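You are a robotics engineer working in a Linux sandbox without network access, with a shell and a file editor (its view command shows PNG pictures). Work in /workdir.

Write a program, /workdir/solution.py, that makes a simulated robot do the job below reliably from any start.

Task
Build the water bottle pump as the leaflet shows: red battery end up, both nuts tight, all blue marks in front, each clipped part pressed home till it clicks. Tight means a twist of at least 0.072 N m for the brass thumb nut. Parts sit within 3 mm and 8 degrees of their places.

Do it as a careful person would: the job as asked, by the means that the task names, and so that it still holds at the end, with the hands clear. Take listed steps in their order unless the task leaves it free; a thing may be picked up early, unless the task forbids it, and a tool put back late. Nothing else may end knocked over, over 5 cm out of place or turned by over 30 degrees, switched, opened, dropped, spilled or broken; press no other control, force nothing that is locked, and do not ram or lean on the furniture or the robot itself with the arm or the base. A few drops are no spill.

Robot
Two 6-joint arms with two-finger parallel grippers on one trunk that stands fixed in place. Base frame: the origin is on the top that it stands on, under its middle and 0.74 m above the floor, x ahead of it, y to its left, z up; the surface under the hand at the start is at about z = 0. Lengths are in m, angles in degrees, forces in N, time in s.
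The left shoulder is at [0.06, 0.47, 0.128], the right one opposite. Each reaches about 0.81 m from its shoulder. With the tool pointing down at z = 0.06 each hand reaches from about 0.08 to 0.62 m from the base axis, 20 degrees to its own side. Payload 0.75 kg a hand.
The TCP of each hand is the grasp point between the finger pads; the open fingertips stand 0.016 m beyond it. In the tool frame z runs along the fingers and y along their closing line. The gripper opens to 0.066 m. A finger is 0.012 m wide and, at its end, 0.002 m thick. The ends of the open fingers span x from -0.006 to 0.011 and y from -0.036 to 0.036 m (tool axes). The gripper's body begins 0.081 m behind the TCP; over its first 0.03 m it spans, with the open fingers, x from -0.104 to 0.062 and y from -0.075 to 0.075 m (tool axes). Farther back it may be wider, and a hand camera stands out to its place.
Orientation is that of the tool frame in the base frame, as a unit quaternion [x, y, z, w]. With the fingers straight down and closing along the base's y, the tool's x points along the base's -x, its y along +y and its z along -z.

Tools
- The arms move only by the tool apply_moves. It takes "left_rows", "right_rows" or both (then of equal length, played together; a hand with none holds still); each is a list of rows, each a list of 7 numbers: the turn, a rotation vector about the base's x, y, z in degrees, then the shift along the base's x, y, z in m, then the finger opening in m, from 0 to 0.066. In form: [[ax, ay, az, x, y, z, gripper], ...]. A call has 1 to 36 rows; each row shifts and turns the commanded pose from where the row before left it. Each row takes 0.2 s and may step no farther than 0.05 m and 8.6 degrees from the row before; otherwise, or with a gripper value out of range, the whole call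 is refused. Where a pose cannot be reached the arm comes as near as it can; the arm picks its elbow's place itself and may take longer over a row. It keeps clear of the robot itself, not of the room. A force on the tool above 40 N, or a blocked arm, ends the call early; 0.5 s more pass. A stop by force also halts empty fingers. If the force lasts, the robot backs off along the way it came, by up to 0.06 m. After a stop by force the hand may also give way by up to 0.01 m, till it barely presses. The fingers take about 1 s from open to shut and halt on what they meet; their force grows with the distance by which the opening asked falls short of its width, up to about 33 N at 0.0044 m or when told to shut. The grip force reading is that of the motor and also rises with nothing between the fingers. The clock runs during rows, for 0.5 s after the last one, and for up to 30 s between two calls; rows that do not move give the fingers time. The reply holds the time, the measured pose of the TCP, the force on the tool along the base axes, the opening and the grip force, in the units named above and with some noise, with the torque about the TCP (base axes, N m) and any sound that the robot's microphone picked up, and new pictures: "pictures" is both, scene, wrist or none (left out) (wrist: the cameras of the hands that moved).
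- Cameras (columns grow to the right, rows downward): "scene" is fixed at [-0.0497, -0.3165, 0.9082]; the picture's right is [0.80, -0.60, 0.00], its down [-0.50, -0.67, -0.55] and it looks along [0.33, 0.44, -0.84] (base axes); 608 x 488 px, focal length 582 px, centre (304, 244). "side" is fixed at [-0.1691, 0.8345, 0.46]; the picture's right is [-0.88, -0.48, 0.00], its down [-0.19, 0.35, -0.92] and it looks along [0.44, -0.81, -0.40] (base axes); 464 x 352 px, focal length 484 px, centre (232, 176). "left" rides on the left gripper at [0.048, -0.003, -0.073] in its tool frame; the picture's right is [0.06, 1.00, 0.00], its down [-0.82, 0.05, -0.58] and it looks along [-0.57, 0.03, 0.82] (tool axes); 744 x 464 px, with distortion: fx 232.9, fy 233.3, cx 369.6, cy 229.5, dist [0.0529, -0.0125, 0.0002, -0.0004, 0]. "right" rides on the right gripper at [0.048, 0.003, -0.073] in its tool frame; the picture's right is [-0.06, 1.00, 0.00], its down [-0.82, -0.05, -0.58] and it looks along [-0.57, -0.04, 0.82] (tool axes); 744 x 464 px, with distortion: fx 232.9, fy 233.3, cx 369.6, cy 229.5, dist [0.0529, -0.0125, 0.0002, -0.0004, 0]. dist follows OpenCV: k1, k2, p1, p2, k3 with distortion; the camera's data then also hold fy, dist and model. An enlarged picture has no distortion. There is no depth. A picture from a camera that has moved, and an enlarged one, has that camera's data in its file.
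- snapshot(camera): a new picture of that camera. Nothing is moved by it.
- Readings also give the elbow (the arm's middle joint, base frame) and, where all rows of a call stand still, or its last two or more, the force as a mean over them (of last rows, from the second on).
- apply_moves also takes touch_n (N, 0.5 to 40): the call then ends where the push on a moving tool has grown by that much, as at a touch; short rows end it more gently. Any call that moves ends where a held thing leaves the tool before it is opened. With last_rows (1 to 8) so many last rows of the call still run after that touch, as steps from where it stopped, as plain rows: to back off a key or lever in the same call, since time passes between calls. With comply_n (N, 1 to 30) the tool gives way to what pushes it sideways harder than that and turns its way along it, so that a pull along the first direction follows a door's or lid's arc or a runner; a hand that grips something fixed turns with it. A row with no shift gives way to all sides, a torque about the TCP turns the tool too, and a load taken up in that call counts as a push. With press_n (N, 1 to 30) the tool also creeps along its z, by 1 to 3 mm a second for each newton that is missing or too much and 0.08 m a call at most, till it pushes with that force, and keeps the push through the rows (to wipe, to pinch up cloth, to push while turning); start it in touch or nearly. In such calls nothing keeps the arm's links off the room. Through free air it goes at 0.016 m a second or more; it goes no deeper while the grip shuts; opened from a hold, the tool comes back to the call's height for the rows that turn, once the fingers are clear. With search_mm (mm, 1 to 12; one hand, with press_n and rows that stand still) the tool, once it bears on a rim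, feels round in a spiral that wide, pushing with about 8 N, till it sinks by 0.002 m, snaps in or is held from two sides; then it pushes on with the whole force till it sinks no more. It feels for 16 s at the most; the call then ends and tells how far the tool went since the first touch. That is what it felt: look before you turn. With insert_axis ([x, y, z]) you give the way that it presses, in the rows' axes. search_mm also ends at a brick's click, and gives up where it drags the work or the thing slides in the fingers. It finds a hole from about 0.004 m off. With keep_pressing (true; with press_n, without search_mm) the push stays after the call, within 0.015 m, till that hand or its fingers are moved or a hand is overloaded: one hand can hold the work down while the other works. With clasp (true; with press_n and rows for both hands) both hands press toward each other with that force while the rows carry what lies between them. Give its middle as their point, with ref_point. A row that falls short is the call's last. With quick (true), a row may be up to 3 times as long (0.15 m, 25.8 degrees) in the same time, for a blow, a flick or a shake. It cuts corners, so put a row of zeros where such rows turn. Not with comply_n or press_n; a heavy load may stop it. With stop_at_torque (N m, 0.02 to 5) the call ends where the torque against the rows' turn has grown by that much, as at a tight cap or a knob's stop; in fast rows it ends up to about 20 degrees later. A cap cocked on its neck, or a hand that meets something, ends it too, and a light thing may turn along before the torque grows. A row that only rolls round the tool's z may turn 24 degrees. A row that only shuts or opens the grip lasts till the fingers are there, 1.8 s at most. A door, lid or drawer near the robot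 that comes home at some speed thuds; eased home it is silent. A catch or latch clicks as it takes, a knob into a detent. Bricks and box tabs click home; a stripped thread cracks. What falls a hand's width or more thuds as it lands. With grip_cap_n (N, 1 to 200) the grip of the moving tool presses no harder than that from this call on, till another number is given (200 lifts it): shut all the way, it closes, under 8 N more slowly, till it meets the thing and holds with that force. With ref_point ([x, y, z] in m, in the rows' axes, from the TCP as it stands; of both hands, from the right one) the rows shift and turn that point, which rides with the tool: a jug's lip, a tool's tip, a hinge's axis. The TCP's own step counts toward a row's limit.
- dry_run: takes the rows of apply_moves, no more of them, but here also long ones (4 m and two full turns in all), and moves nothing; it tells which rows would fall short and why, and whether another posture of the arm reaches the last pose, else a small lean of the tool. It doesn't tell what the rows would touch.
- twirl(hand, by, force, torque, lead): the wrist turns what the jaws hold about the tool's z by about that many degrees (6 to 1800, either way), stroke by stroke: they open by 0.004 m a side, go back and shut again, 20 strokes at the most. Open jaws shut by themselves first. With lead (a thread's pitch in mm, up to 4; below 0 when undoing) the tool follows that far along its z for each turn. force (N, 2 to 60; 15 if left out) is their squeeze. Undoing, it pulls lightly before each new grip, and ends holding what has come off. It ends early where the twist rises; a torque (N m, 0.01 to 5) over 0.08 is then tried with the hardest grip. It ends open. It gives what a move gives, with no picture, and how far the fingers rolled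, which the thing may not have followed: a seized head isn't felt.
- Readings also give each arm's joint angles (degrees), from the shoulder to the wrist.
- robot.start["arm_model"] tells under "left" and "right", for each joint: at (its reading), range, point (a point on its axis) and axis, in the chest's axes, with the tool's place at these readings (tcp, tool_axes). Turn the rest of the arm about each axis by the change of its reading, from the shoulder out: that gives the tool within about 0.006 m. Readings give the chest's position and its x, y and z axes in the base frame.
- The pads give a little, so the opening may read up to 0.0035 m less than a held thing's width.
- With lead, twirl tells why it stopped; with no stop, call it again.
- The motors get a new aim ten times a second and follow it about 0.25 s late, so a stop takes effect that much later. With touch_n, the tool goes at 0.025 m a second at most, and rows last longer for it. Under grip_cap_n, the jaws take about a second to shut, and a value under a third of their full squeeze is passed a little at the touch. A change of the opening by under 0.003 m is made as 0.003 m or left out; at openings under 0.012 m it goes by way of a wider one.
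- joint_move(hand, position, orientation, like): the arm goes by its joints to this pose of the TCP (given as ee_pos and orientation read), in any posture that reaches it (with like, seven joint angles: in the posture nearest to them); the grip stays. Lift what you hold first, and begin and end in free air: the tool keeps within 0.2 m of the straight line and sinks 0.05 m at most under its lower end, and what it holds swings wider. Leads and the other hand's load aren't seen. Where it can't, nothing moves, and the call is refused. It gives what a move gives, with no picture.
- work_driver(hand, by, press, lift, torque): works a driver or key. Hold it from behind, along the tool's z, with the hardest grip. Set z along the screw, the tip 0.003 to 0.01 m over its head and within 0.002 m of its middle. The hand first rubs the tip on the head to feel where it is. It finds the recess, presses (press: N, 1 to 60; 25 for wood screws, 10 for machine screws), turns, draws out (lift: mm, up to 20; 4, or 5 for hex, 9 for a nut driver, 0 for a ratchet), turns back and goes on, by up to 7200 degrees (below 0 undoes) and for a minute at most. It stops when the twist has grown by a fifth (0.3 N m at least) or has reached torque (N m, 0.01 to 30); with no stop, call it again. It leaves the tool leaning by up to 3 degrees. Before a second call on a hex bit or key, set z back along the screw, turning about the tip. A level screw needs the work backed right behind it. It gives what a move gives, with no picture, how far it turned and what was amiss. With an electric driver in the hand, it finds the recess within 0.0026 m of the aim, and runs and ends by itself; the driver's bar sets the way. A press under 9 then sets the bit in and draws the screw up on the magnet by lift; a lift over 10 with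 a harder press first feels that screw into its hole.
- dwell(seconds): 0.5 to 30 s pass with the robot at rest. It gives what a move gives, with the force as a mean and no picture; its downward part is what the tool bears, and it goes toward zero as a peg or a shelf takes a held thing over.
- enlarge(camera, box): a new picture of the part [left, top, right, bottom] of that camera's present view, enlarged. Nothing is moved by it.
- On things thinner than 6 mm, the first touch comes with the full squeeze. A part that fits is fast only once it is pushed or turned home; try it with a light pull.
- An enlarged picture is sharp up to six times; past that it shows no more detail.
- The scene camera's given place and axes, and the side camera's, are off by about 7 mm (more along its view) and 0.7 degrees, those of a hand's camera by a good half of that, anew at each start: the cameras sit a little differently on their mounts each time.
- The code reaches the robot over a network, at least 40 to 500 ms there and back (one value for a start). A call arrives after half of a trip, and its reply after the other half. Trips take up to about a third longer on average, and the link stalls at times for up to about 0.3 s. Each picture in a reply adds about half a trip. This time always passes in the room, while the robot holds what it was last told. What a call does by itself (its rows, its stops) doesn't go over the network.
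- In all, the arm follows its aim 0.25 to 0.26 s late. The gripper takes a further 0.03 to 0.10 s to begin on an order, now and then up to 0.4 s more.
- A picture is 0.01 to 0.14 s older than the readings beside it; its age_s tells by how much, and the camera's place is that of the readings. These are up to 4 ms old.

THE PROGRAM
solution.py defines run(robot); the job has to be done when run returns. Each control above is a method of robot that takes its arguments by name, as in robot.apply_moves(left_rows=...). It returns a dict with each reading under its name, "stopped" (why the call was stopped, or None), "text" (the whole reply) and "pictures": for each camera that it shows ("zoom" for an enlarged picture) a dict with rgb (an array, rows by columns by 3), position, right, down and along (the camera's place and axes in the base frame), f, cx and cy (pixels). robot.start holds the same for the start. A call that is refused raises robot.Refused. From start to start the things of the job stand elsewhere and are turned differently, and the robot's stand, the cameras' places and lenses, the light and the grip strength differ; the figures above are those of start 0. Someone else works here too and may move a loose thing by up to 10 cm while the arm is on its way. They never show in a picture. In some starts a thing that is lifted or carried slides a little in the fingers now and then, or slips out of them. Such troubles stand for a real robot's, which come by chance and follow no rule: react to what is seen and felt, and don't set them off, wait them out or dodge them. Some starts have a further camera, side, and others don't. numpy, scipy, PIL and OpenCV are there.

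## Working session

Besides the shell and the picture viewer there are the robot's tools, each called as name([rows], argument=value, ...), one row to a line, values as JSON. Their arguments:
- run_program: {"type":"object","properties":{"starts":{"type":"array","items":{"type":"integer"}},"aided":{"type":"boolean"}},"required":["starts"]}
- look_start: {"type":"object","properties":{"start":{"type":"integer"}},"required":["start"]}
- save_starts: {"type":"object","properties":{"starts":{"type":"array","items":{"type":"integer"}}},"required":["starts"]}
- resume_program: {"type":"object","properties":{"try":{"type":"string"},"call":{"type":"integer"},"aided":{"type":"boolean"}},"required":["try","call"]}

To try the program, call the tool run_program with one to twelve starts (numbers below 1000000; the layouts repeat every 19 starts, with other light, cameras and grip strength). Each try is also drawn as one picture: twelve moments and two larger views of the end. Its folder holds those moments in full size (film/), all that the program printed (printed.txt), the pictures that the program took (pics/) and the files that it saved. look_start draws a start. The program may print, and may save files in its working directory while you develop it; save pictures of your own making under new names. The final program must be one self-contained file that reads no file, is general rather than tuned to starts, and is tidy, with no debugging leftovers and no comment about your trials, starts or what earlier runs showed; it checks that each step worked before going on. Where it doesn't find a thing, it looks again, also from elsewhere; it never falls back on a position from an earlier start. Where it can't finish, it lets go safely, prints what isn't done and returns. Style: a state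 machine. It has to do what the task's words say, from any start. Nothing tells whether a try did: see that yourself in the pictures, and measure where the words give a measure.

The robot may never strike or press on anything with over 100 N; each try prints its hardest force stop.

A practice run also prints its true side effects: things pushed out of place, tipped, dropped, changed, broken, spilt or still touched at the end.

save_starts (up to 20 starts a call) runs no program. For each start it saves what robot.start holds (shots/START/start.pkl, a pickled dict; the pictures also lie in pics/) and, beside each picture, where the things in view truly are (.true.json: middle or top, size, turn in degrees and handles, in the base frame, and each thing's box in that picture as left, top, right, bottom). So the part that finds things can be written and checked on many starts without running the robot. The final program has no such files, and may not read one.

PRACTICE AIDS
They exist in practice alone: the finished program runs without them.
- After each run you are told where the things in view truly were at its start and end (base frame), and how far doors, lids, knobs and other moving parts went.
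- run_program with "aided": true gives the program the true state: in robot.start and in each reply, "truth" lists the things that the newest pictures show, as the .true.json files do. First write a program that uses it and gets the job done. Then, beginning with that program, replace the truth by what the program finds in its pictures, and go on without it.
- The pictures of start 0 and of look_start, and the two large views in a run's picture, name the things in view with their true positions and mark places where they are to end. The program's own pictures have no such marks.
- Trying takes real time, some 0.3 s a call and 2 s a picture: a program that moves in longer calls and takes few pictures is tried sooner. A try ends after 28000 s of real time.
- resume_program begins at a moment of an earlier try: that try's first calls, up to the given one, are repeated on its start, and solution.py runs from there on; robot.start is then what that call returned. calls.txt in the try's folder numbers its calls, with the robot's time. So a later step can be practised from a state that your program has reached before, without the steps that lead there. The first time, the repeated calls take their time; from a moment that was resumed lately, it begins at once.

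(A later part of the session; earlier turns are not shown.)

View /workdir/v/a.png

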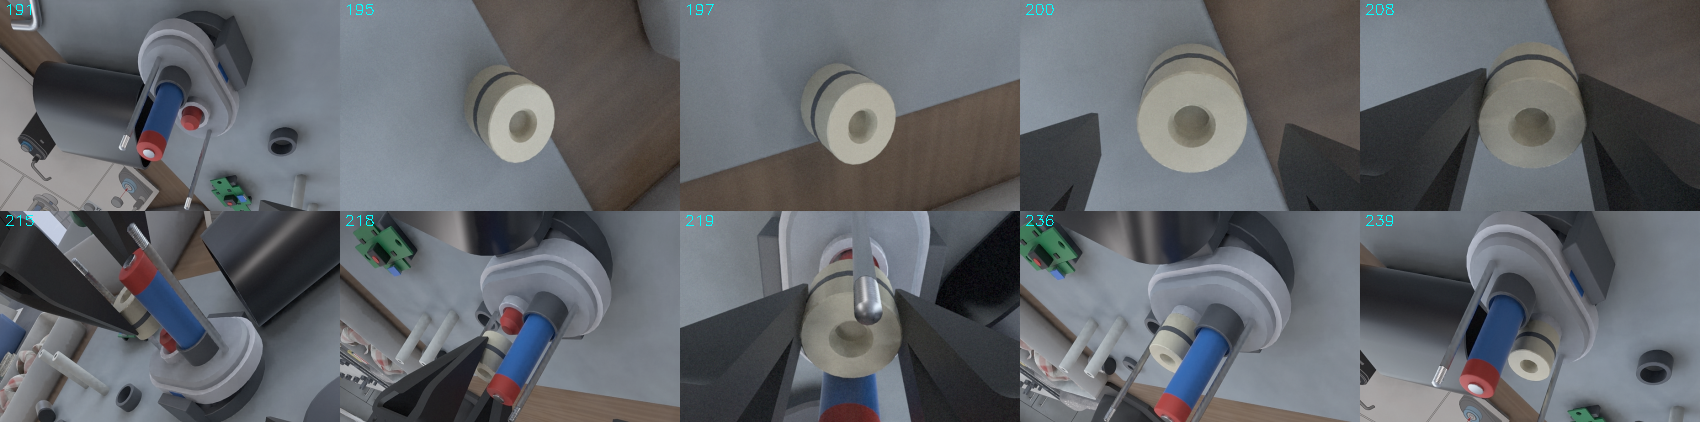

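View /workdir/v/b.png

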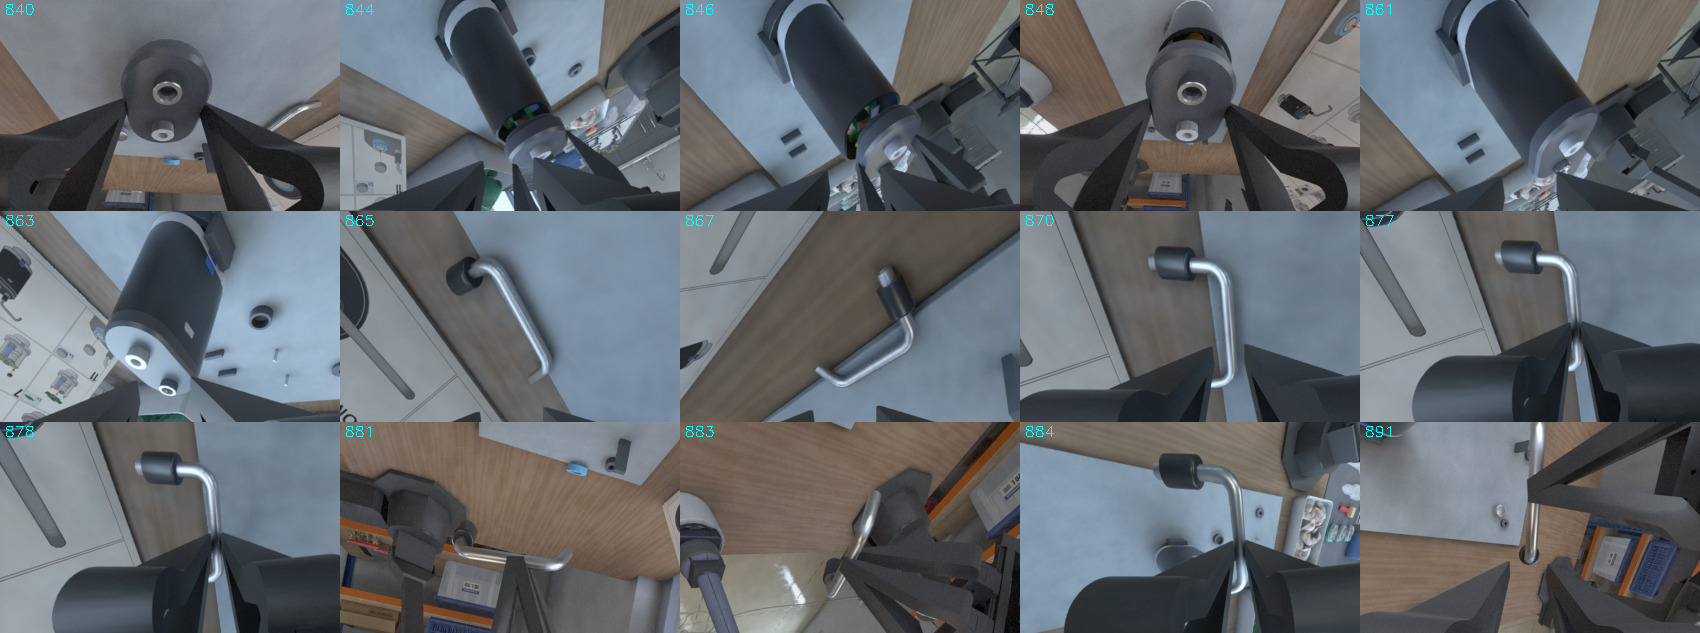

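```bash
cd /workdir && ls && md5sum solution.py final_solution.py && ls -d runs/* 2>/dev/null | tail -5; cat pz.py
```

```text
__pycache__
aimlog.py
bundle.py
det.py
dev.py
devhead.py
dryX.npy
ed.py
exp
fake.py
final.py
final_solution.py
fk
fk0.log
fk1.log
fk_ck.py
go.sh
lg.sh
lib.py
mc
mk.sh
mont.py
pics
pz.py
runs
sh2.py
shots
show.py
sm.py
sm.sh
solution.py
spouts.pkl
src
src_ctx10a
src_ctx11a
src_ctx11b
src_ctx12a
src_ctx12b
src_ctx13a
src_ctx13b
src_ctx14a
src_ctx14b
src_ctx14c
src_ctx15a
src_ctx15b
src_ctx4
src_ctx5
src_ctx7a
src_ctx7b
src_ctx8a
src_ctx9a
start0
t1.py
t10.py
t11.py
t12.py
t13.py
t14.py
t15.py
t16.py
t17.py
t18.py
t19.py
t2.py
t20.py
t3.py
t30.py
t31.py
t32.py
t33.py
t34.py
t35.py
t4.py
t40.py
t41.py
t42.py
t43.py
t44.py
t45.py
t46.py
t47.py
t48.py
t49.py
t5.py
t6.py
t7.py
t8.py
t9.py
top.py
tru.py
v
5e0c462881055c40f893c371d0b1ec57  solution.py
5e0c462881055c40f893c371d0b1ec57  final_solution.py
runs/056_start185
runs/056_start186
runs/056_start187
runs/056_start188
runs/056_start189
from dev import *
# pz.py RUN:start from to
d=rundir(sys.argv[1]);ims=[]
for f in sorted(glob.glob(d+'/pics/*.png'),key=lambda f:int(os.path.basename(f).split('_')[0])):
    n=int(os.path.basename(f).split('_')[0])
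    if int(sys.argv[2])<=n<=int(sys.argv[3]):
        im=np.array(Image.open(f).convert('RGB'));s=340/max(im.shape[:2]);im=cv2.resize((255*(im/255.)**.7).astype(np.uint8),None,fx=s,fy=s,interpolation=cv2.INTER_AREA)
        cv2.putText(im,str(n),(4,14),0,.5,(0,255,255));ims.append(im)
tile(ims,sys.argv[4] if len(sys.argv)>4 else 'v/a.png',5)
```

```bash
cd /workdir && cat src/i_handle.py
```

```text
# ---------------------------------------------------------------------------
# Handling: taking parts up and putting them down
# ---------------------------------------------------------------------------

# By their odds: how far a part may have turned (degrees) and moved (mm) in the fingers, and how far (mm) it is sought.
SLIDES = {1.2: (3, 0.6, 3), 1.15: (0.3, 1.5, 4), 1: (8, 3, 8), 0.7: (3, 8, 18)}
# The other hand's view is trusted less on a nut, which the fingers mostly hide, and not on the shell's heading.
TRUST = dict(nut=0.4, shell=[1, 1, 0, 1, 1, 1])


class Handler(Scout):
    def clear_distance(self, arm, tool, way, least):
        """How far the tool has to go from a pose along a way to be well clear of things, as far as the arm reaches."""
        obstacles, distances = self.obstacles([arm.part], arm), np.r_[least / 2, least + np.arange(0, 0.1, 0.008)]
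        joints, room = arm.joints(np.array([shift(*distance * way) @ tool for distance in distances]))
        distances = distances[np.minimum.accumulate(room) > 0]
        gaps = [obstacles.arm_gap(arm, q) for q in joints[:len(distances)]]
        while len(gaps) > 2 and gaps[-1] < min(max(gaps[1:]), 0.018) - 2 * MM:
            gaps, distances = gaps[:-1], distances[:-1]
        gaps = np.minimum.accumulate((gaps - 0.08 * distances)[::-1])[::-1] + 0.08 * distances
        return max(zip(np.minimum(gaps, 8 * MM) - 0.03 * distances - (distances < least), distances), default=(0, 0))[1]

    def stand_by(self, arm, tool, offset):
        """Travel to a pose but for an offset; a pose to which there is no way is shunned from then on."""
        if not self.travel(arm, [arm.joints(shift(*offset) @ tool)[0]], must=False):
            arm.snags += 3 * [tool]
            raise Trouble(f"the {arm.name} arm has no clear way")

    def close_in(self, arm, tool, way, least, stop):
        """Travel to where the hand is clear before a pose, and go on along the way till `stop` is left."""
        self.park(self.other(arm))
        distance = self.clear_distance(arm, tool, -way, least)
        self.stand_by(arm, tool, -distance * way)
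        stops = np.linspace(max(distance - 0.008, stop), stop, 1 + max(0, int((distance - stop + 0.006) / 0.018)))
        arm.approach(tool, way, stops / MM)

    def back_off(self, arm, way, least):
        arm.slide(self.clear_distance(arm, arm.T, way, least) * way, free=False)

    def take(self, part, touch):
        """Grip a part, after a last look whether it is still there, and lift it or have the other hand let go."""
        arm, giver, grasp, part.T = touch.arm, self.other(touch.arm), touch.grasp, touch.T
        arm.opening, way = touch.opening, touch.tool[:3, 2]
        self.close_in(arm, touch.tool, way, STANDOFF, 0.024)
        view = arm.view(ball(part.middle, part.shape.radius + 6 * MM))
        fit = fit_part([view], part.shape, part.T, spread_of(0.3, 0.4), 2 * MM, self.screens(arm, [part]),
                       paint_weight=0.3)
        trace("last look", part.name, fit.score, fit.count, twist_between(part.T, fit.T) / UNITS)
        keep([view], "last", part.name, fit.T)
        if fit.score > 0.3:
            part.T = fit.T
        elif fit.count > 25:
            raise Trouble(f"the {part.name} has been moved")
        goal = part.T @ grasp.T
        arm.approach(goal, way, [15, 9, 4, 0])
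        for _ in range(3):
            if (apply(goal, FINGERTIP) - apply(arm.T, FINGERTIP)) @ way > 0.8 * MM:
                arm.approach(goal, way, [-0.4])
        arm.relax()
        arm.grip(0)
        trace("gripped", arm.width / MM, grasp.width / MM, arm.reply[arm.name + "_grip_force"])
        if arm.width < 0.5 * MM or abs(arm.width - grasp.width + MM) > 3.2 * MM:
            arm.grip(touch.opening)
            self.back_off(arm, -way, 0.02)
            raise Trouble(f"the fingers missed the {part.name}")
        # The closing fingers centre the part and square it up; the rest of the hand's offset stays.
        offset = twist_between(shift(*FINGERTIP), inv(arm.T) @ goal @ shift(*FINGERTIP)) * [0, 1, 0, 1, 0, 1]
        arm.part, arm.grasp = part, grasp
        arm.hold = nudged(shift(*FINGERTIP), offset) @ shift(*-FINGERTIP) @ inv(grasp.T)
        if giver.part:
            self.let_go(giver)
        else:
            self.back_off(arm, EZ, 0.02)
        self.measure_hold(arm)

    def measure_hold(self, arm, views=()):
        """Find how the part sits in the fingers, where it may have slid; views of the other hand have the last word."""
        part = arm.part
        if arm.width < 0.5 * MM:
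            raise Trouble(f"the {part.name} has slipped out of the fingers")
        own = arm.view(ball(arm.load.middle, part.shape.radius + 7 * MM))
        askew, lever = 5 if arm.grasp.is_pinch else 1, arm.load.middle - apply(arm.T, FINGERTIP - 4 * MM * EZ)
        fits = [fit_part([own], part.shape, arm.load.T,
                         spread_of([askew, turned, askew / 2], [moved, 0.3, moved], arm.T[:3, :3], lever),
                         reach * MM, [], guesses=4 * reach) for turned, moved, reach in SLIDES.values()]
        merits, seconds = np.array([odds * merit(fit) for odds, fit in zip(SLIDES, fits)]), fits
        if views:
            screens = self.screens(self.other(arm), [])
            seconds = [max((fit_part(views[::way], part.shape, fit.T, spread_of(1.5, 1.2), 5 * MM, screens, guesses=6)
                            for way in (1, -1)), key=merit) for fit in fits]
            merits *= [merit(fit) for fit in seconds]
        first, second = fits[merits.argmax()], seconds[merits.argmax()]
        T = nudged(first.T, twist_between(first.T, second.T) * TRUST.get(part.name, 1))
        trace("gauge" if views else "hold", part.name, merits / merits[0], second.score, second.count, twist_between(arm.hold, inv(arm.T) @ T) / UNITS, arm.width / MM)
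        keep([*views, own], "gauge" if views else "hold", part.name, T)
        arm.hold = inv(arm.T) @ T

    def let_go(self, arm):
        """Open the fingers so that they have as much room inside as outside, and draw the hand back."""
        obstacles, way = self.obstacles([arm.part], arm), [arm.T @ shift(z=-back * MM) for back in (4, 12, 24)]

        def merit_of(opening):
            gap = min(obstacles.hand_gap(T, opening, 0.01) for T in way)
            return min(gap, (opening - arm.width) / 2) + 0.1 * opening

        arm.relax()
        arm.grip(max(np.clip(arm.width + np.array([6, 9, 13, 20]) * MM, 0.013, WIDE_OPEN), key=merit_of))
        if arm.part:
            arm.part.T, arm.part = arm.load.T, None
        self.back_off(arm, -arm.T[:3, 2], 0.02)

    def sink(self, arm, point, place, enough=-2.5 * MM):
        """Lower a point of the tool toward a place till it bears on something or is low enough; tell its height."""
        step, free = 4 * MM, None
        while True:
            miss = place - apply(arm.T, point)
            arm.slide(-step * EZ, 0.03, np.r_[0, 0, 0, miss[:2], 0], point, free=False)
            height = apply(arm.T, point)[2] - place[2]
            advance = -miss[2] - height
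            free = arm.force[2] if free is None else free
            trace("  sink", step / MM, (apply(arm.T, point) - place) / MM, arm.force, arm.heard)
            if height < enough or arm.force[2] > free + 8 or advance < 1.2 * MM and step > 6 * MM:
                return height
            step = 6.5 * MM if advance < 1.2 * MM else np.clip(min(1.5 * advance, height), 4 * MM, 9 * MM)

    def put_down(self, touch):
        arm = touch.arm
        self.close_in(arm, touch.tool, -EZ, 0.02, 0.012)
        self.measure_hold(arm)
        goal = touch.T @ inv(arm.hold)
        arm.approach(goal, -EZ, [8, 5, 2])
        self.sink(arm, FINGERTIP, apply(goal, FINGERTIP))
        self.let_go(arm)

    def shove(self, part, touch, move, T):
        """Push a part over the board with the fingertips, which are shut if it could get between them."""
        arm, start = touch.arm, part.T
        arm.opening = touch.opening if part.shape.radius > 0.015 else 0.0
        self.close_in(arm, touch.tool, touch.tool[:3, 2], STANDOFF, 0)
        part.T = T
        arm.approach(shift(*move) @ start @ touch.grasp.T, unit(move),
                     np.linspace(norm(move) / MM, 0, 2 + int(norm(move) / 0.02)))
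        self.back_off(arm, -arm.T[:3, 2], 0.02)

    def hand_over(self, given, taken):
        giver, part = given.arm, given.arm.part
        self.park(taken.arm)
        self.stand_by(giver, given.tool, np.zeros(3))
        views = self.close_ups(taken.arm, giver.load, giver.load.middle, part.shape.radius + 0.012, steep=False)
        self.measure_hold(giver, views)
        taken.T = giver.load.T
        self.take(part, taken)
```

```bash
cd /workdir && cat src/k_job.py; cat src/g_find.py
```

```text
# ---------------------------------------------------------------------------
# The job as a state machine: each state does its work and returns the next state
# ---------------------------------------------------------------------------

# What the numerics raise where a picture shows nothing that can be fitted.
FAILED_FITS = (ValueError, IndexError, np.linalg.LinAlgError, cv2.error)


class Job(Fitter):
    PATIENCE = 16

    def __init__(self, robot):
        super().__init__(robot)
        self.setbacks, self.trouble, self.last_seen = 0, None, None

    @property
    def part(self):
        """The part that the leaflet asks for next."""
        return next((part for part in self.parts if not part.fitted), None)

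    @property
    def holder(self):
        return next((arm for arm in self.arms if arm.part), None)

    def planner(self):
        return Planner(self, self.part, self.seat(self.part))

    def getting_ready(self):
        picture = self.robot.snapshot(camera="scene")["pictures"]["scene"]
        T = board_guesses(View(picture, camera_pose(picture)))[0].T
        self.lay_out(pose(rot(EZ * rotvec(T)[2]), [*T[:2, 3], BOARD_TOP]))
        for arm in self.arms[::-1]:
            self.park(self.other(arm))
            self.calibrate(arm)
        return self.surveying

    def surveying(self):
        self.survey()
        self.last_seen = self.frame[:3, 3]
        return self.locating

    def locating(self):
        if self.part.T is None:
            self.search(self.part, self.last_seen)
        self.inspect(self.part)
        return self.taking

    def taking(self):
        """For a part in a corner the hands keep less room to spare."""
        for slack in (0, 4 * MM, 8 * MM):
            self.fence(CLUTTER, slack)
            if shove := self.planner().shove():
                self.shove(self.part, *shove)
                self.setbacks += 0.5
                return self.locating
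            if touches := self.planner().plan():
                self.take(self.part, touches[0])
                return self.carrying
        raise Trouble(f"there is no way to bring the {self.part.name} to its seat")

    def carrying(self):
        planner = self.planner()
        touch, *later = planner.plan()[1:] or [planner.laying(self.holder)]
        if touch.at_seat:
            self.insert(touch)
            return self.releasing
        self.setbacks += 0.5
        if touch.in_air:
            self.hand_over(touch, later[0])
            return self.carrying
        self.put_down(touch)
        return self.locating

    def releasing(self):
        """A part that clips in is pressed home first, but for a spout that has yet to be turned the right way."""
        arm, part = self.holder, self.part
        askew = part.name == "spout" and not part.pushed and self.has_swivelled(arm)
        if part.kind.pushes and not askew:
            self.press(arm, arm.T, FIRM_PUSHES if part.name in ("lid", "spout") else GRIP_PUSHES)
        self.let_go(arm)
        part.secured |= bool(part.kind.pushes) and arm.clicked
        self.setbacks += 0.5
        return self.checking

    def checking(self):
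        """A part that has not clicked, or still stands proud, is pushed again, three times at the most."""
        part, (left, right) = self.part, self.arms
        seen = self.examine(right, part) or self.examine(left, part)
        if not (seen or part.secured):
            return self.locating
        if part.name == "nut":
            return self.screwing
        proud = seen and (part.T - self.seat(part))[2, 3] > 0.4 * MM
        if not part.kind.pushes or part.secured and not proud or part.pushed == 3:
            return self.going_on
        part.pushed += 1
        return self.squaring if part.name == "spout" else self.clipping

    def screwing(self):
        self.part.secured = self.screw_down(self.part)
        if not self.part.secured:
            raise Trouble("the nut does not get tight")
        return self.going_on

    def clipping(self):
        self.part.secured |= self.push_home(self.part)
        return self.going_on if self.part.secured else self.checking

    def squaring(self):
        self.square_up(self.part)
        return self.releasing

    def going_on(self):
        part = self.part
        part.T, part.fitted = self.seat(part), True
        self.setbacks, self.doubted, self.last_seen = 0, [], self.frame[:3, 3]
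        for arm in self.arms:
            arm.snags = []
        self.fence(CLUTTER)
        return self.locating if self.part else self.finishing

    def finishing(self):
        for arm in self.arms:
            self.park(arm)

    def recovering(self):
        """Get the hands clear, see whether they still hold what they should, and go on from there."""
        if self.last_seen is None:
            return self.getting_ready
        for arm in sorted(self.arms, key=lambda arm: bool(arm.part)):
            arm.snags += [arm.calibration.tool(arm.goal)] * (3 if arm.astray else 1)
            arm.wait(1.2 if arm.part else 0.5)
            if arm.part and arm.width < 0.5 * MM:
                self.last_seen, arm.part.T, arm.part = arm.load.middle, None, None
            was_letting_go = arm.part and arm.opening > 0
            caught_something = not arm.part and arm.opening == 0 and arm.width > 0.5 * MM
            if was_letting_go or caught_something:
                self.let_go(arm)
            if self.obstacles(arm=arm).arm_gap(arm, arm.q) < 8 * MM:
                arm.trim *= 0
                arm.relax()
                self.back_off(arm, EZ if arm.part else -arm.T[:3, 2], 0.02)
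        if self.holder:
            self.measure_hold(self.holder)
            return self.carrying
        if not self.part:
            return self.finishing
        place = self.last_seen if self.part.T is None else self.part.middle
        over_seat = norm((place - self.seat(self.part)[:3, 3])[:2]) < 0.045 and place[2] > 0.05
        return self.checking if over_seat else self.locating

    def giving_up(self):
        """Lay down what is held and take the hands away."""
        while arm := self.holder:
            self.put_down(self.planner().laying(arm))
        return self.finishing

    def work(self, state):
        while state and self.setbacks < self.PATIENCE + 4:
            try:
                trace("STATE", state.__name__, self.part and self.part.name, checkpoint(self, state.__name__))
                state = state()
                if self.setbacks >= self.PATIENCE and state not in (None, self.going_on, self.finishing):
                    state = self.giving_up
            except (Trouble, self.robot.Refused, *FAILED_FITS) as trouble:
                trace("TROUBLE", trouble if isinstance(trouble, Trouble) else __import__("traceback").format_exc())
                self.setbacks, self.trouble, state = self.setbacks + 1, trouble, self.recovering
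        for part in self.parts:
            if part.fitted and part.kind.pushes and not part.secured:
                print(f"The {part.name} was not heard to click.")
        if self.part:
            print(f"Not finished ({self.trouble}). Not fitted:",
                  ", ".join(part.name for part in self.parts if not part.fitted))


def run(robot):
    job = Job(robot)
    job.work(job.getting_ready)


# ---------------------------------------------------------------------------
# Finding loose parts
# ---------------------------------------------------------------------------

# The cues in the order of search, each with the size of its spots.
CUES = {"green": 0.04, "red": 0.015, "sky": 0.03, "brass": 0.014, "cream": 0.024, "dark": 0.056, None: 0.024}
WORK_AREA = Hulls(lofted((-9, -330, 185, -480, 375), (25, -330, 185, -480, 375)))
CLUTTER_POINTS = [Hulls(zone).points for zone in CLUTTER]
STANDS = [points[points[:, 2] < 0.12] for points in (Hulls(zone).points for zone in TRUNK)]


def floor_height(frame, point):
    """The height of the board or, beside it, of the table."""
    return frame[2, 3] - BOARD_TOP * (BOARD.distance(apply(inv(frame), [point]) * [1, 1, 0])[0] > 1 * MM)


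def floor_scale(view, frame):
    """Pixels per metre on the board in the middle of a view."""
    return view.f * view.ray(complex(*view.clear.shape[::-1]) / 2)[2] / (frame[2, 3] - view.eye[2])


def silhouette(view, bodies, margin):
    """A mask of the bodies, wider by so many pixels."""
    mask = np.zeros_like(view.clear)
    for body in bodies:
        for solid in body.shape.solids:
            corners = apply(solid.at, solid.rims[0]) if solid.rims.size else solid.box
            cv2.fillConvexPoly(mask, view.outline(apply(body.T, corners)), 1)
    return cv2.dilate(mask, np.ones((3 + 2 * int(margin),) * 2))


def unexplained(view, cue, frame, known):
    """How much each pixel of the work area shows of a paint or, without one, of edges, apart from the known bodies."""
    free, scale = np.zeros_like(view.clear), floor_scale(view, frame)
    cv2.fillConvexPoly(free, view.outline(apply(frame, WORK_AREA.points)), 1)
    for points in [apply(frame, zone) for zone in CLUTTER_POINTS] + STANDS:
        cv2.fillConvexPoly(free, view.outline(points), 0)
    free *= cv2.erode(view.clear, np.ones((7, 7))) * (1 - silhouette(view, known[1:], 1.5 * MM * scale))
    if cue:
        return free * likeness(log_colour(cv2.blur(view.rgb, (3, 3))) - view.grey, cue).astype(np.float32)
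    rims = apply(frame @ BOARD.solids[0].at, BOARD.solids[0].rims[0]).reshape(2, -1, 3)
    cv2.polylines(free, [view.outline(rim) for rim in rims], True, 0, 4 + int(1.5 * MM * scale))
    return cv2.dilate(free * (norm(view.levels[0]) > 0.6), np.ones((1 + int(1.2 * MM * scale),) * 2))


def clues(marks, size):
    """Strengths and pixels of the spots, about so many pixels wide, where the marks are densest."""
    density, found = cv2.GaussianBlur(marks[::2, ::2], (0, 0), 0.19 * size), []
    while len(found) < 5 and density.max() > 0.2:
        row, column = np.unravel_index(density.argmax(), density.shape)
        found.append((density.max(), 2 * complex(column, row)))
        cv2.circle(density, (int(column), int(row)), int(0.6 * size), 0, -1)
    return found


def explained_share(view, marks, pixel, body):
    """How much of the patch of marks at a pixel a body accounts for."""
    scale = view.scale(body.middle)
    labels = cv2.connectedComponents(np.uint8(cv2.GaussianBlur(marks, (0, 0), 4 * MM * scale) > 0.17))[1]
    patch = marks * (labels == labels[int(pixel.imag), int(pixel.real)])
    return (patch * silhouette(view, [body], 2 * MM * scale)).sum() / (patch.sum() + 1)


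def stances(kind, leaning):
    """The ways in which a kind may lie on the floor or, if `leaning`, against something."""
    if not leaning:
        return [turn(EY, tilt) for tilt in kind.tilts]
    return [turn(EY, tilt) @ turn(EZ, spin) for tilt in range(20, 180, 20)
            for spin in np.arange(0, 1 if kind.round else 350, 24 / np.sin(tilt * DEG))]


def placings(kind, frame, view, ray, leaning):
    """Scores and poses of ways in which the kind could lie with its telling paint on the ray."""
    shape = kind.shape
    anchors = [shape.points[shape.paints == kind.cue].mean(0)] if kind.cue else [
        part.mean(0) for part in np.array_split(shape.points, int(1 + shape.radius / 0.02))]
    reach = 4 * MM + (0.45 if kind.cue in (None, "dark") else 0.25) * shape.radius
    for way_up in stances(kind, leaning):
        yaws = 1 if kind.round and abs(way_up[2, 2]) > 0.99 else int(np.clip(shape.radius / 0.0012, 12, 36))
        for yaw in np.arange(yaws) * 360 / yaws:
            edges = None
            for anchor in anchors:
                T = turn(EZ, yaw) @ way_up @ shift(*-anchor)
                height, place = -apply(T, shape.hull)[:, 2].min(), frame[:3, 3]
                for _ in range(2):
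                    place = view.eye + ray * (floor_height(frame, place) + height - view.eye[2]) / ray[2]
                T = shift(*place) @ T
                if edges is None:
                    edges, origin = visible_edges(view, [Body(shape, T)], most=80, border=300), T[:3, 3]
                if edges.shape[1] > 8:
                    for score, move in best_shifts(view, edges[0] + T[:3, 3] - origin, edges[1], reach):
                        yield score * edges.shape[1] ** 0.2, shift(*(move - ray * move[2] / ray[2])) @ T


def fit_part(views, shape, T, spread, reach, others, paint_weight=0.7, **options):
    """Fit a part about its middle; the score tells how well both its edges and its paints match."""
    middle = shift(*shape.middle)
    fit = fit_bodies(views, [Body(shape, T)], T @ middle, spread, reach, others, **options)
    fit.T = fit.T @ inv(middle)
    fit.score *= paint_match(views, Body(shape, fit.T), others) ** paint_weight
    return fit


def ranged(views, shape, T, ray):
    """T moved along a ray to where the views agree with it best."""
    steps, scores = np.arange(-0.022, 0.012, 0.001), 0
    for view in views:
        points, tangents = visible_edges(view, [Body(shape, T)], most=110, border=300)
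        if len(points):
            edges = view.blurred(0.5 * MM * view.scale(T[:3, 3]))
            scores += response(edges, *view.trace(points + steps[:, None, None] * ray, tangents)).mean(1)
    return shift(*steps[np.argmax(scores - 2 * np.abs(steps))] * ray) @ T


def merit(fit):
    """A fit's worth beside fits of other shapes or poses: the more edges it explains, the better."""
    return fit.score * (fit.count / fit.views) ** 0.25


def recognise(views, kind, frame, known, ray, leaning=False):
    """The best fit of the kind to what the first view shows along the ray; the other views have to agree."""
    shape, view = kind.shape, views[0]
    starts = sorted(placings(kind, frame, view, ray, leaning), key=lambda start: -start[0])[:16]
    starts.sort(key=lambda start: -start[0] * (0.2 + paint_match([view], Body(shape, start[1]))))
    best = Fit(None, 0.0, 0, None)
    for _, T in starts[:6]:
        middle = apply(T, shape.middle)
        seconds = [other for other in views[1:] if other.shows(ball(middle, 0.4 * shape.radius)).all()][:2]
        near = [body for body in known[1:]
                if any(in_line(body, other.eye, middle, shape.radius) for other in (view, *seconds))]
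        fit = fit_part([view], shape, T, spread_of(7, [6, 6, 4]), 0.15 * shape.radius, near, tries=2, guesses=12)
        if seconds and fit.score > 0.6 * best.score + 0.1:
            T = ranged(seconds, shape, fit.T, unit(middle - view.eye))
            fit = fit_part([view, *seconds], shape, T, spread_of(10, 6), 0, near)
        best = max(best, fit, key=merit)
    return best


def settled(views, shape, fit, others):
    """The fit again, but level, if the part as good as lies or stands level."""
    up = fit.T[2, :3]
    level = unit(up * (np.abs(up) > 0.12))
    if shape is SPOUT or angle(up, level) < 1e-3:
        return fit
    T = shift(*apply(fit.T, shape.middle)) @ pose(fit.T[:3, :3] @ swing(level, up)) @ shift(*-shape.middle)
    again = fit_part(views, shape, T, spread_of([0.02, 0.02, 2], 1), 0, others)
    return again if again.score > 0.93 * fit.score else fit


def in_line(body, eye, target, radius):
    """Whether a body may hide some of a ball round the target."""
    ray = unit(target - eye)
    along = np.clip((body.middle - eye) @ ray, 0, norm(target - eye))
    return norm(body.middle - eye - along * ray) < body.shape.radius + radius


TILES = [(x, y, 0) for y, way in ((0.26, 1), (0, -1), (-0.26, 1)) for x in (-0.19, -0.04, 0.11)[::way]]
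SLANTS = [EZ, *(rot(EZ * way * DEG) @ unit(np.array([-0.5, 0, 1])) for way in (0, 120, 240))]
# An elbow bent farther than this brings the hand close to its own upper arm.
FOLDED = 150 * DEG


class Scout(Cell):
    """A cell that can find its parts."""

    def nearest_arm(self, target):
        return min(self.arms, key=lambda arm: norm(target - arm.chain.shoulder))

    def look(self, arm, target, radius, distance, cost, leans=STEEP):
        """A view of a ball round the target; `cost` rates the camera's attitudes and its directions from the target."""
        self.park(self.other(arm))
        obstacles = self.obstacles(arm=arm)
        for farther in (0, 0.04, 0.1):
            poses, q = self.viewpoints(arm, target, distance + farther, leans)
            costs = cost(poses[:, :3, :3], unit((poses @ arm.calibration.mount)[:, :3, 3] - target))
            costs += 0.15 * np.abs(q - arm.q).max(1) + 4 * np.maximum(q[:, 2] - FOLDED, 0) + arm.snag_costs(poses)
            q = q[np.argsort(costs)[:150]]
            if self.travel(arm, (goal for goal in q if obstacles.arm_gap(arm, goal) > 0.012), must=farther == 0.1):
                return arm.view(ball(target, radius))

    def overlook(self, target, slant=EZ):
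        """A wide view of the table round the target."""
        return self.look(self.nearest_arm(target), target, 0.105, 0.38,
                         lambda R, ways: 2 * norm(ways - slant) - 0.7 * np.abs(R[:, 1, 1]))

    def is_doubted(self, place):
        return any(norm(place - old) < 0.02 for old in self.doubted)

    def identify(self, views, choosy=True):
        """Give the missing parts the poses that best explain spots in the views; if `choosy`, not at doubted places."""
        keep(views, "identify", [(p.name, p.T) for p in self.parts], self.frame)
        for cue, size in CUES.items():
            tried = []
            while len(tried) < 12 and (missing := {part.name: part for part in self.missing() if part.kind.cue == cue}):
                known = self.bodies()
                marks = {view: unexplained(view, cue, self.frame, known) for view in views}
                spots = [(strength * view.centrality(pixel), view, pixel) for view in views
                         for strength, pixel in clues(marks[view], size * floor_scale(view, self.frame))
                         if not any(view is old and abs(pixel - old_pixel) < 25 for old, old_pixel in tried)]
                if not spots:
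                    break
                _, view, pixel = max(spots, key=lambda spot: spot[0])
                tried.append((view, pixel))
                ordered, rated = sorted(views, key=lambda other: other is not view), []
                for part in missing.values():
                    fit = recognise(ordered, part.kind, self.frame, known, view.ray(pixel))
                    body = Body(part.shape, fit.T)
                    if fit.score > 0.2 and not (choosy and fit.score < 0.55 and self.is_doubted(body.middle)):
                        share = explained_share(view, marks[view], pixel, body)
                        trace("identify", part.name, fit.score, fit.views, share, fit.T[:3, 3] / MM)
                        fit.score *= 0.6 + 0.4 * share if cue or share > 0.1 else 0
                        rated.append((merit(fit) * (1 + share), fit, part))
                if rated:
                    _, fit, part = max(rated, key=lambda rating: rating[0])
                    if fit.score > 0.32:
                        trace("identified", part.name)
                        part.T, part.mark_seen = fit.T, False

    def missing(self):
        return [part for part in self.parts if part.T is None]

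    def survey(self):
        self.identify([self.overlook(apply(self.frame, tile)) for tile in TILES])
        self.fence(CLUTTER)

    def search(self, part, focus):
        """Look for a missing part, from the focus outward and then again from other sides."""
        tiles = sorted(apply(self.frame, TILES), key=lambda tile: norm(tile - focus))
        for slant in SLANTS:
            for target in [focus * [1, 1, 0], *tiles]:
                self.identify([self.overlook(target, slant)], choosy=slant is SLANTS[0])
                if part.T is not None:
                    return
        raise Trouble(f"the {part.name} is nowhere to be seen")

    def screens(self, arm, without):
        """What may hide things from an arm's camera."""
        return [self.other(arm).hand, *(body for body in self.bodies()[1:] if body not in without)]

    def close_ups(self, arm, body, target, radius, steep=True):
        """Two views, from well apart, of a ball round the target, with as little as may be hiding the body."""
        leans, slope = (STEEP, 0.83) if steep else (SHALLOW, 0.45)
        screens = [other for other in self.screens(arm, [body])
                   if norm(other.middle - body.middle) < other.shape.radius + 0.1]
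        points = apply(body.T, body.shape.hull[::len(body.shape.hull) // 9])
        views = []

        def cost(R, ways):
            eyes, spots = np.repeat(target + 0.25 * ways, len(points), axis=0), np.tile(points, (len(ways), 1))
            hidden = np.zeros(len(spots), bool)
            for screen in screens:
                hidden |= screen.hides(spots, eyes)
            return (3 * hidden.reshape(len(ways), -1).mean(1) + 1.5 * np.abs(ways[:, 2] - slope)
                    + sum(2.2 * np.maximum(0.83 - norm(np.cross(ways, unit(view.eye - target))), 0) for view in views))

        for _ in range(2):
            views.append(self.look(arm, target, radius, 0.11 + 1.6 * radius, cost, leans))
        return views

    def close_fit(self, views, part):
        """The best fit of a part to two close views; where none is good, the part may lean against something."""
        def afresh(leaning):
            return [recognise(pair, part.kind, self.frame, others, unit(part.middle - pair[0].eye), leaning)
                    for pair in (views, views[::-1])]

        others = self.bodies([part])
        fits = [fit_part(views, part.shape, part.T, spread_of(10, 4), 6 * MM, others[1:], guesses=12), *afresh(False)]
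        if not any(fit.views == 2 and fit.score > 0.45 for fit in fits):
            fits += [fit for fit in afresh(True) if fit.views == 2 and fit.score > 0.4]
        trace("fits", np.array([f.score for f in fits]))
        return settled(views, part.shape, max(fits, key=lambda fit: merit(fit) * fit.views ** 0.25), others[1:])

    def inspect(self, part):
        """Measure a loose part's pose closely, anew if it is off the pictures' middle; seek it if it is gone."""
        for _ in range(3):
            middle, arm = part.middle, self.nearest_arm(part.middle)
            views = self.close_ups(arm, part, middle, part.shape.radius + 0.012)
            fit = self.close_fit(views, part)
            trace("inspect", part.name, fit.score, (apply(fit.T, part.shape.middle) - middle) / MM, apply(fit.T, part.shape.middle) / MM, fit.T[2, :3])
            keep(views, "inspect", part.name, fit.T)
            # A weak fit will do where it bears out an earlier sighting.
            surprise = 0 if self.is_doubted(middle) else norm(apply(fit.T, part.shape.middle) - middle)
            if fit.score < np.interp(surprise, (0, 0.015), (0.28, 0.4)):
                part.T, self.doubted = None, [*self.doubted, middle]
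                self.search(part, middle)
                raise Trouble(f"the {part.name} was not where it was expected")
            part.T = fit.T
            if fit.views == 2 and norm(part.middle - middle) < 0.015:
                break
        if part.name == "shell":
            self.find_mark(arm, part, views)

    def find_mark(self, arm, part, views):
        """The shell looks the same four ways round but for its blue mark, which may be out of sight."""
        sides, part.mark_seen = [side for side in (part.T, part.T @ turn(EZ, 180)) if side[2, 0] < 0.5], False
        for aside, side in itertools.product((0, 40, -40), sides):
            outward = -side[:3, 0]
            face = part.middle + SHELL.high[0] * outward
            view = max(views, key=lambda view: unit(view.eye - face) @ outward)
            if aside or unit(view.eye - face) @ outward < 0.3:
                slant = unit(rot(EZ * aside * DEG) @ outward + EZ)
                view = self.look(arm, face, 0.07, 0.25, lambda R, ways: 2 * norm(ways - slant))
            for T in (side, side @ SHELL_TURNS[1]):
                blue = likeness(view.colours(apply(T, SHELL_MARK)), "blue").mean()
                trace("mark", blue, unit(view.eye - face) @ outward)
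                keep([view], "mark", part.name, T)
                if blue > 0.3:
                    part.T, part.mark_seen = T, True
                    return
            if len(sides) == 1:
                return
```

```bash
cd /workdir && export OMP_NUM_THREADS=1 OPENBLAS_NUM_THREADS=1; sed -n 195,235p runs/056_start188/calls.txt | cut -c1-200; cat runs/056_start188/printed.txt; python3 pz.py 56:188 240 275
```

```text
195 380.8 s apply_moves
196 382.1 s apply_moves
197 383.3 s apply_moves
198 384.7 s apply_moves
199 386.3 s apply_moves
200 388.4 s apply_moves
201 392.4 s apply_moves
202 393.9 s apply_moves
203 394.1 s enlarge
204 400.0 s apply_moves
205 400.2 s enlarge
206 405.3 s apply_moves
207 408.2 s apply_moves
208 408.4 s enlarge
209 413.0 s apply_moves
210 413.2 s enlarge
211 423.3 s apply_moves
212 424.6 s apply_moves
213 425.8 s apply_moves
214 426.0 s enlarge
215 427.2 s dwell
216 428.9 s apply_moves
217 430.0 s dwell
218 432.9 s apply_moves
219 433.1 s enlarge
220 436.3 s apply_moves
221 436.4 s enlarge
222 443.8 s apply_moves
223 443.9 s enlarge
224 445.9 s apply_moves
225 446.0 s enlarge
226 448.0 s apply_moves
227 448.2 s enlarge
228 450.8 s apply_moves
229 450.9 s enlarge
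230 453.5 s apply_moves
231 453.6 s enlarge
232 456.1 s apply_moves
233 456.2 s enlarge
234 458.6 s apply_moves
235 458.8 s enlarge
Not finished (the motor is nowhere to be seen). Not fitted: motor, spacer, spacer, circuit, nut, nut, shell, lid, spout, ring, key
```

View /workdir/v/a.png

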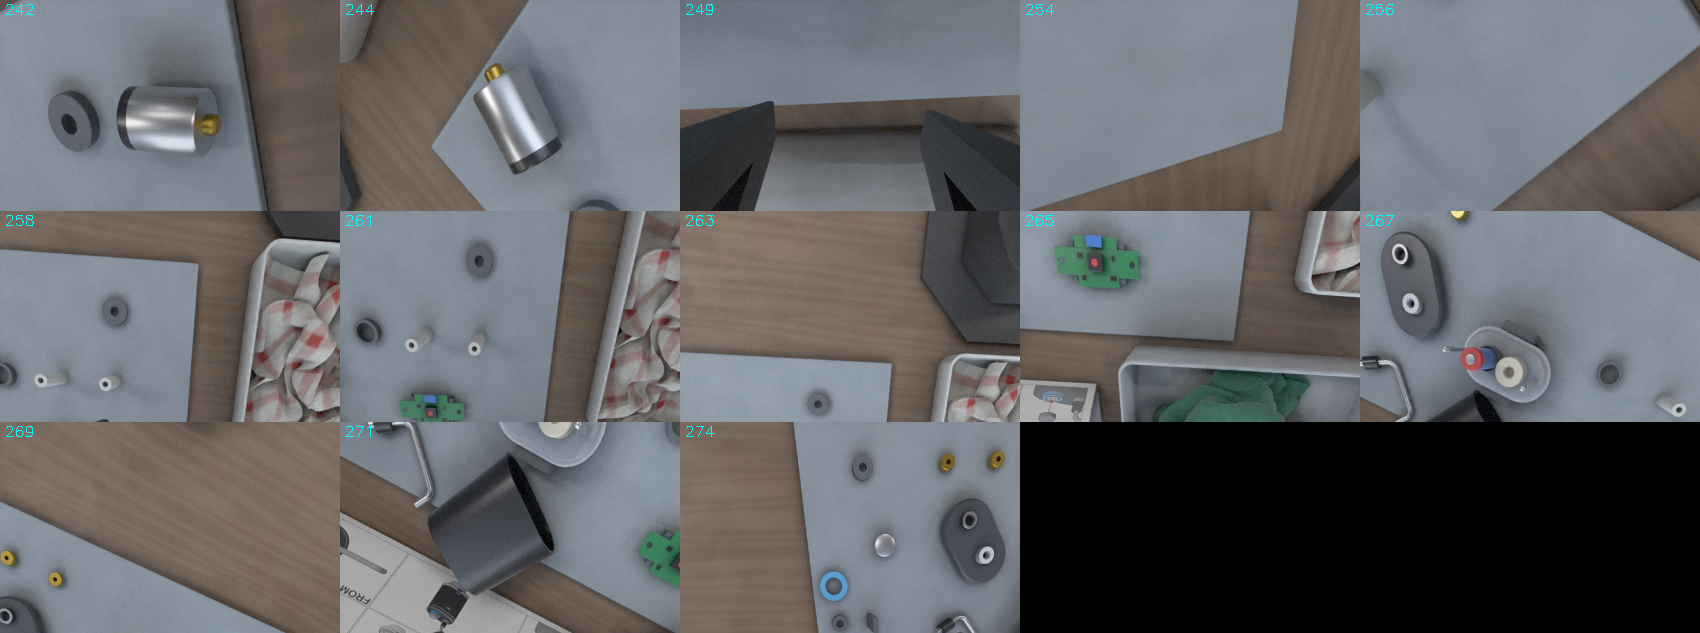

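```bash
cd /workdir && ls runs/056_start188 runs/056_start188/film; ls runs/056_start188/pics | sed -n 1,10p; ls runs/056_start188/pics | grep -E '^2[34][0-9]'; cat runs/056_start188/pics/244*.json; cat runs/056_start188/pics/249*.json; cat tru.py
```

```text
runs/056_start188:
calls.txt
film
film.png
pics
printed.txt
solution.py

runs/056_start188/film:
00_0s.png
01_57s.png
02_160s.png
03_262s.png
04_525s.png
05_809s.png
06_1116s.png
07_1378s.png
08_1888s.png
09_2326s.png
10_3019s.png
11_3299s.png
000_left.json
000_left.png
000_right.json
000_right.png
000_scene.json
000_scene.png
000_side.json
000_side.png
001_scene.json
001_scene.png
236_zoom.json
236_zoom.png
239_zoom.json
239_zoom.png
242_zoom.json
242_zoom.png
244_zoom.json
244_zoom.png
249_zoom.json
249_zoom.png
{"position": [0.3412, 0.3022, 0.1727], "right": [0.6235, -0.5929, -0.5097], "down": [-0.2635, -0.7731, 0.5769], "along": [-0.736, -0.2254, -0.6383], "f": 818.2, "cx": 373.2, "cy": 665.3, "age_s": 0.03}{"position": [0.2311, 0.2131, 0.0664], "right": [-0.9841, 0.1555, -0.085], "down": [-0.058, 0.1698, 0.9837], "along": [0.1675, 0.9732, -0.158], "f": 808.6, "cx": 369.2, "cy": 379.8, "age_s": 0.028}import json,glob,sys
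def things(s):
    out={}
    for f in sorted(glob.glob(f'/workdir/shots/{s}/pics/*.true.json')):
        for t in json.load(open(f))['things']:
            out[(t['name'],tuple(t['centre']))]=t
    return [out[k] for k in sorted(out)]
if __name__=='__main__':
    for s in sys.argv[1:]:
        print('start',s)
        for t in things(s): print('  ',{k:v for k,v in t.items() if k!='box'})
```

look_start(start=188)

```text
time_s: 0.0
left_ee_pos: [0.4067, 0.3661, 0.2369]
left_orientation: [0.0, 1.0, 0.004, -0.01]
left_contact_force: [0.1, 0.4, -0.5]
left_ft_torque: [0.03, -0.01, 0.0]
left_grip_width: 0.0661
left_grip_force: 0.1
left_joint angles: [16.7, 1.3, 0.0, 86.8, -0.1, 93.1, 16.6]
left_elbow: [0.123, 0.451, 0.4271]
right_ee_pos: [0.3472, -0.0596, 0.2342]
right_orientation: [-0.004, 1.0, -0.011, -0.007]
right_contact_force: [-0.5, 0.4, 0.2]
right_ft_torque: [-0.02, 0.05, 0.0]
right_grip_width: 0.0661
right_grip_force: 0.1
right_joint angles: [55.0, 35.1, 0.0, 36.5, 0.0, 109.9, 54.5]
right_elbow: [0.187, -0.2891, 0.3388]
chest position: [-0.0001, -0.0001, 0.128]
chest axes: [[1.0, 0.0004, 0.0], [-0.0004, 1.0, 0.0], [0.0, 0.0, 1.0]]
pictures: runs/057_start188/pics/000_scene.png, runs/057_start188/pics/000_right.png, runs/057_start188/pics/000_left.png, runs/057_start188/pics/000_side.png
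```

View /workdir/runs/057_start188/pics/000_scene.png

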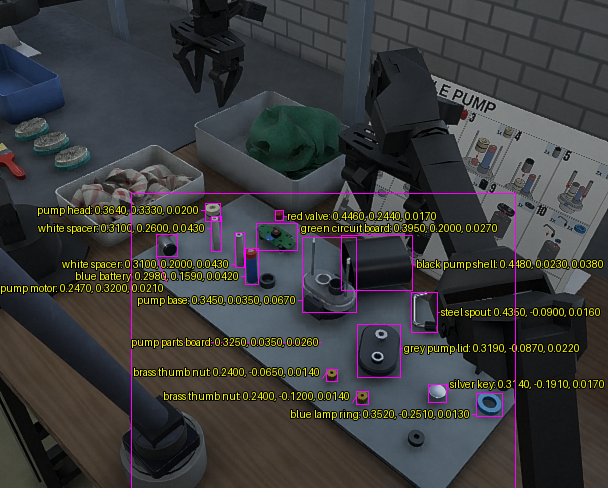

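View /workdir/runs/056_start188/film.png

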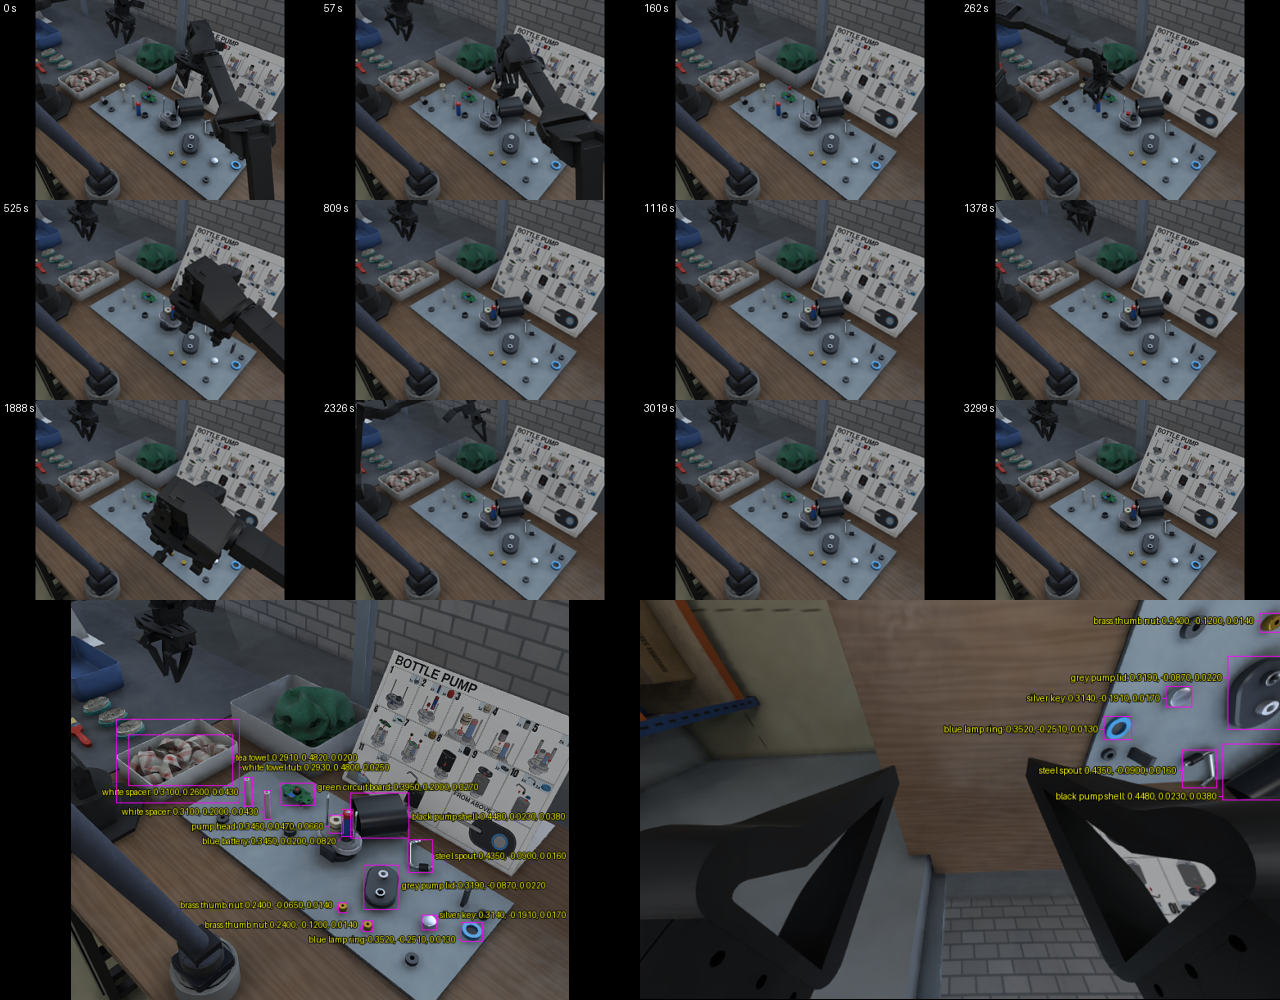

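```bash
cd /workdir && cat > solution.py <<'EOF'
def run(robot):
    print(robot.start["text"][:900])
    for _ in range(8):
        r = robot.snapshot(camera="scene")
        print(r.get("time_s"), [(t["name"], t["centre"]) for t in r.get("truth", []) if "motor" in t["name"]])
EOF
```

```text
(no output)
```

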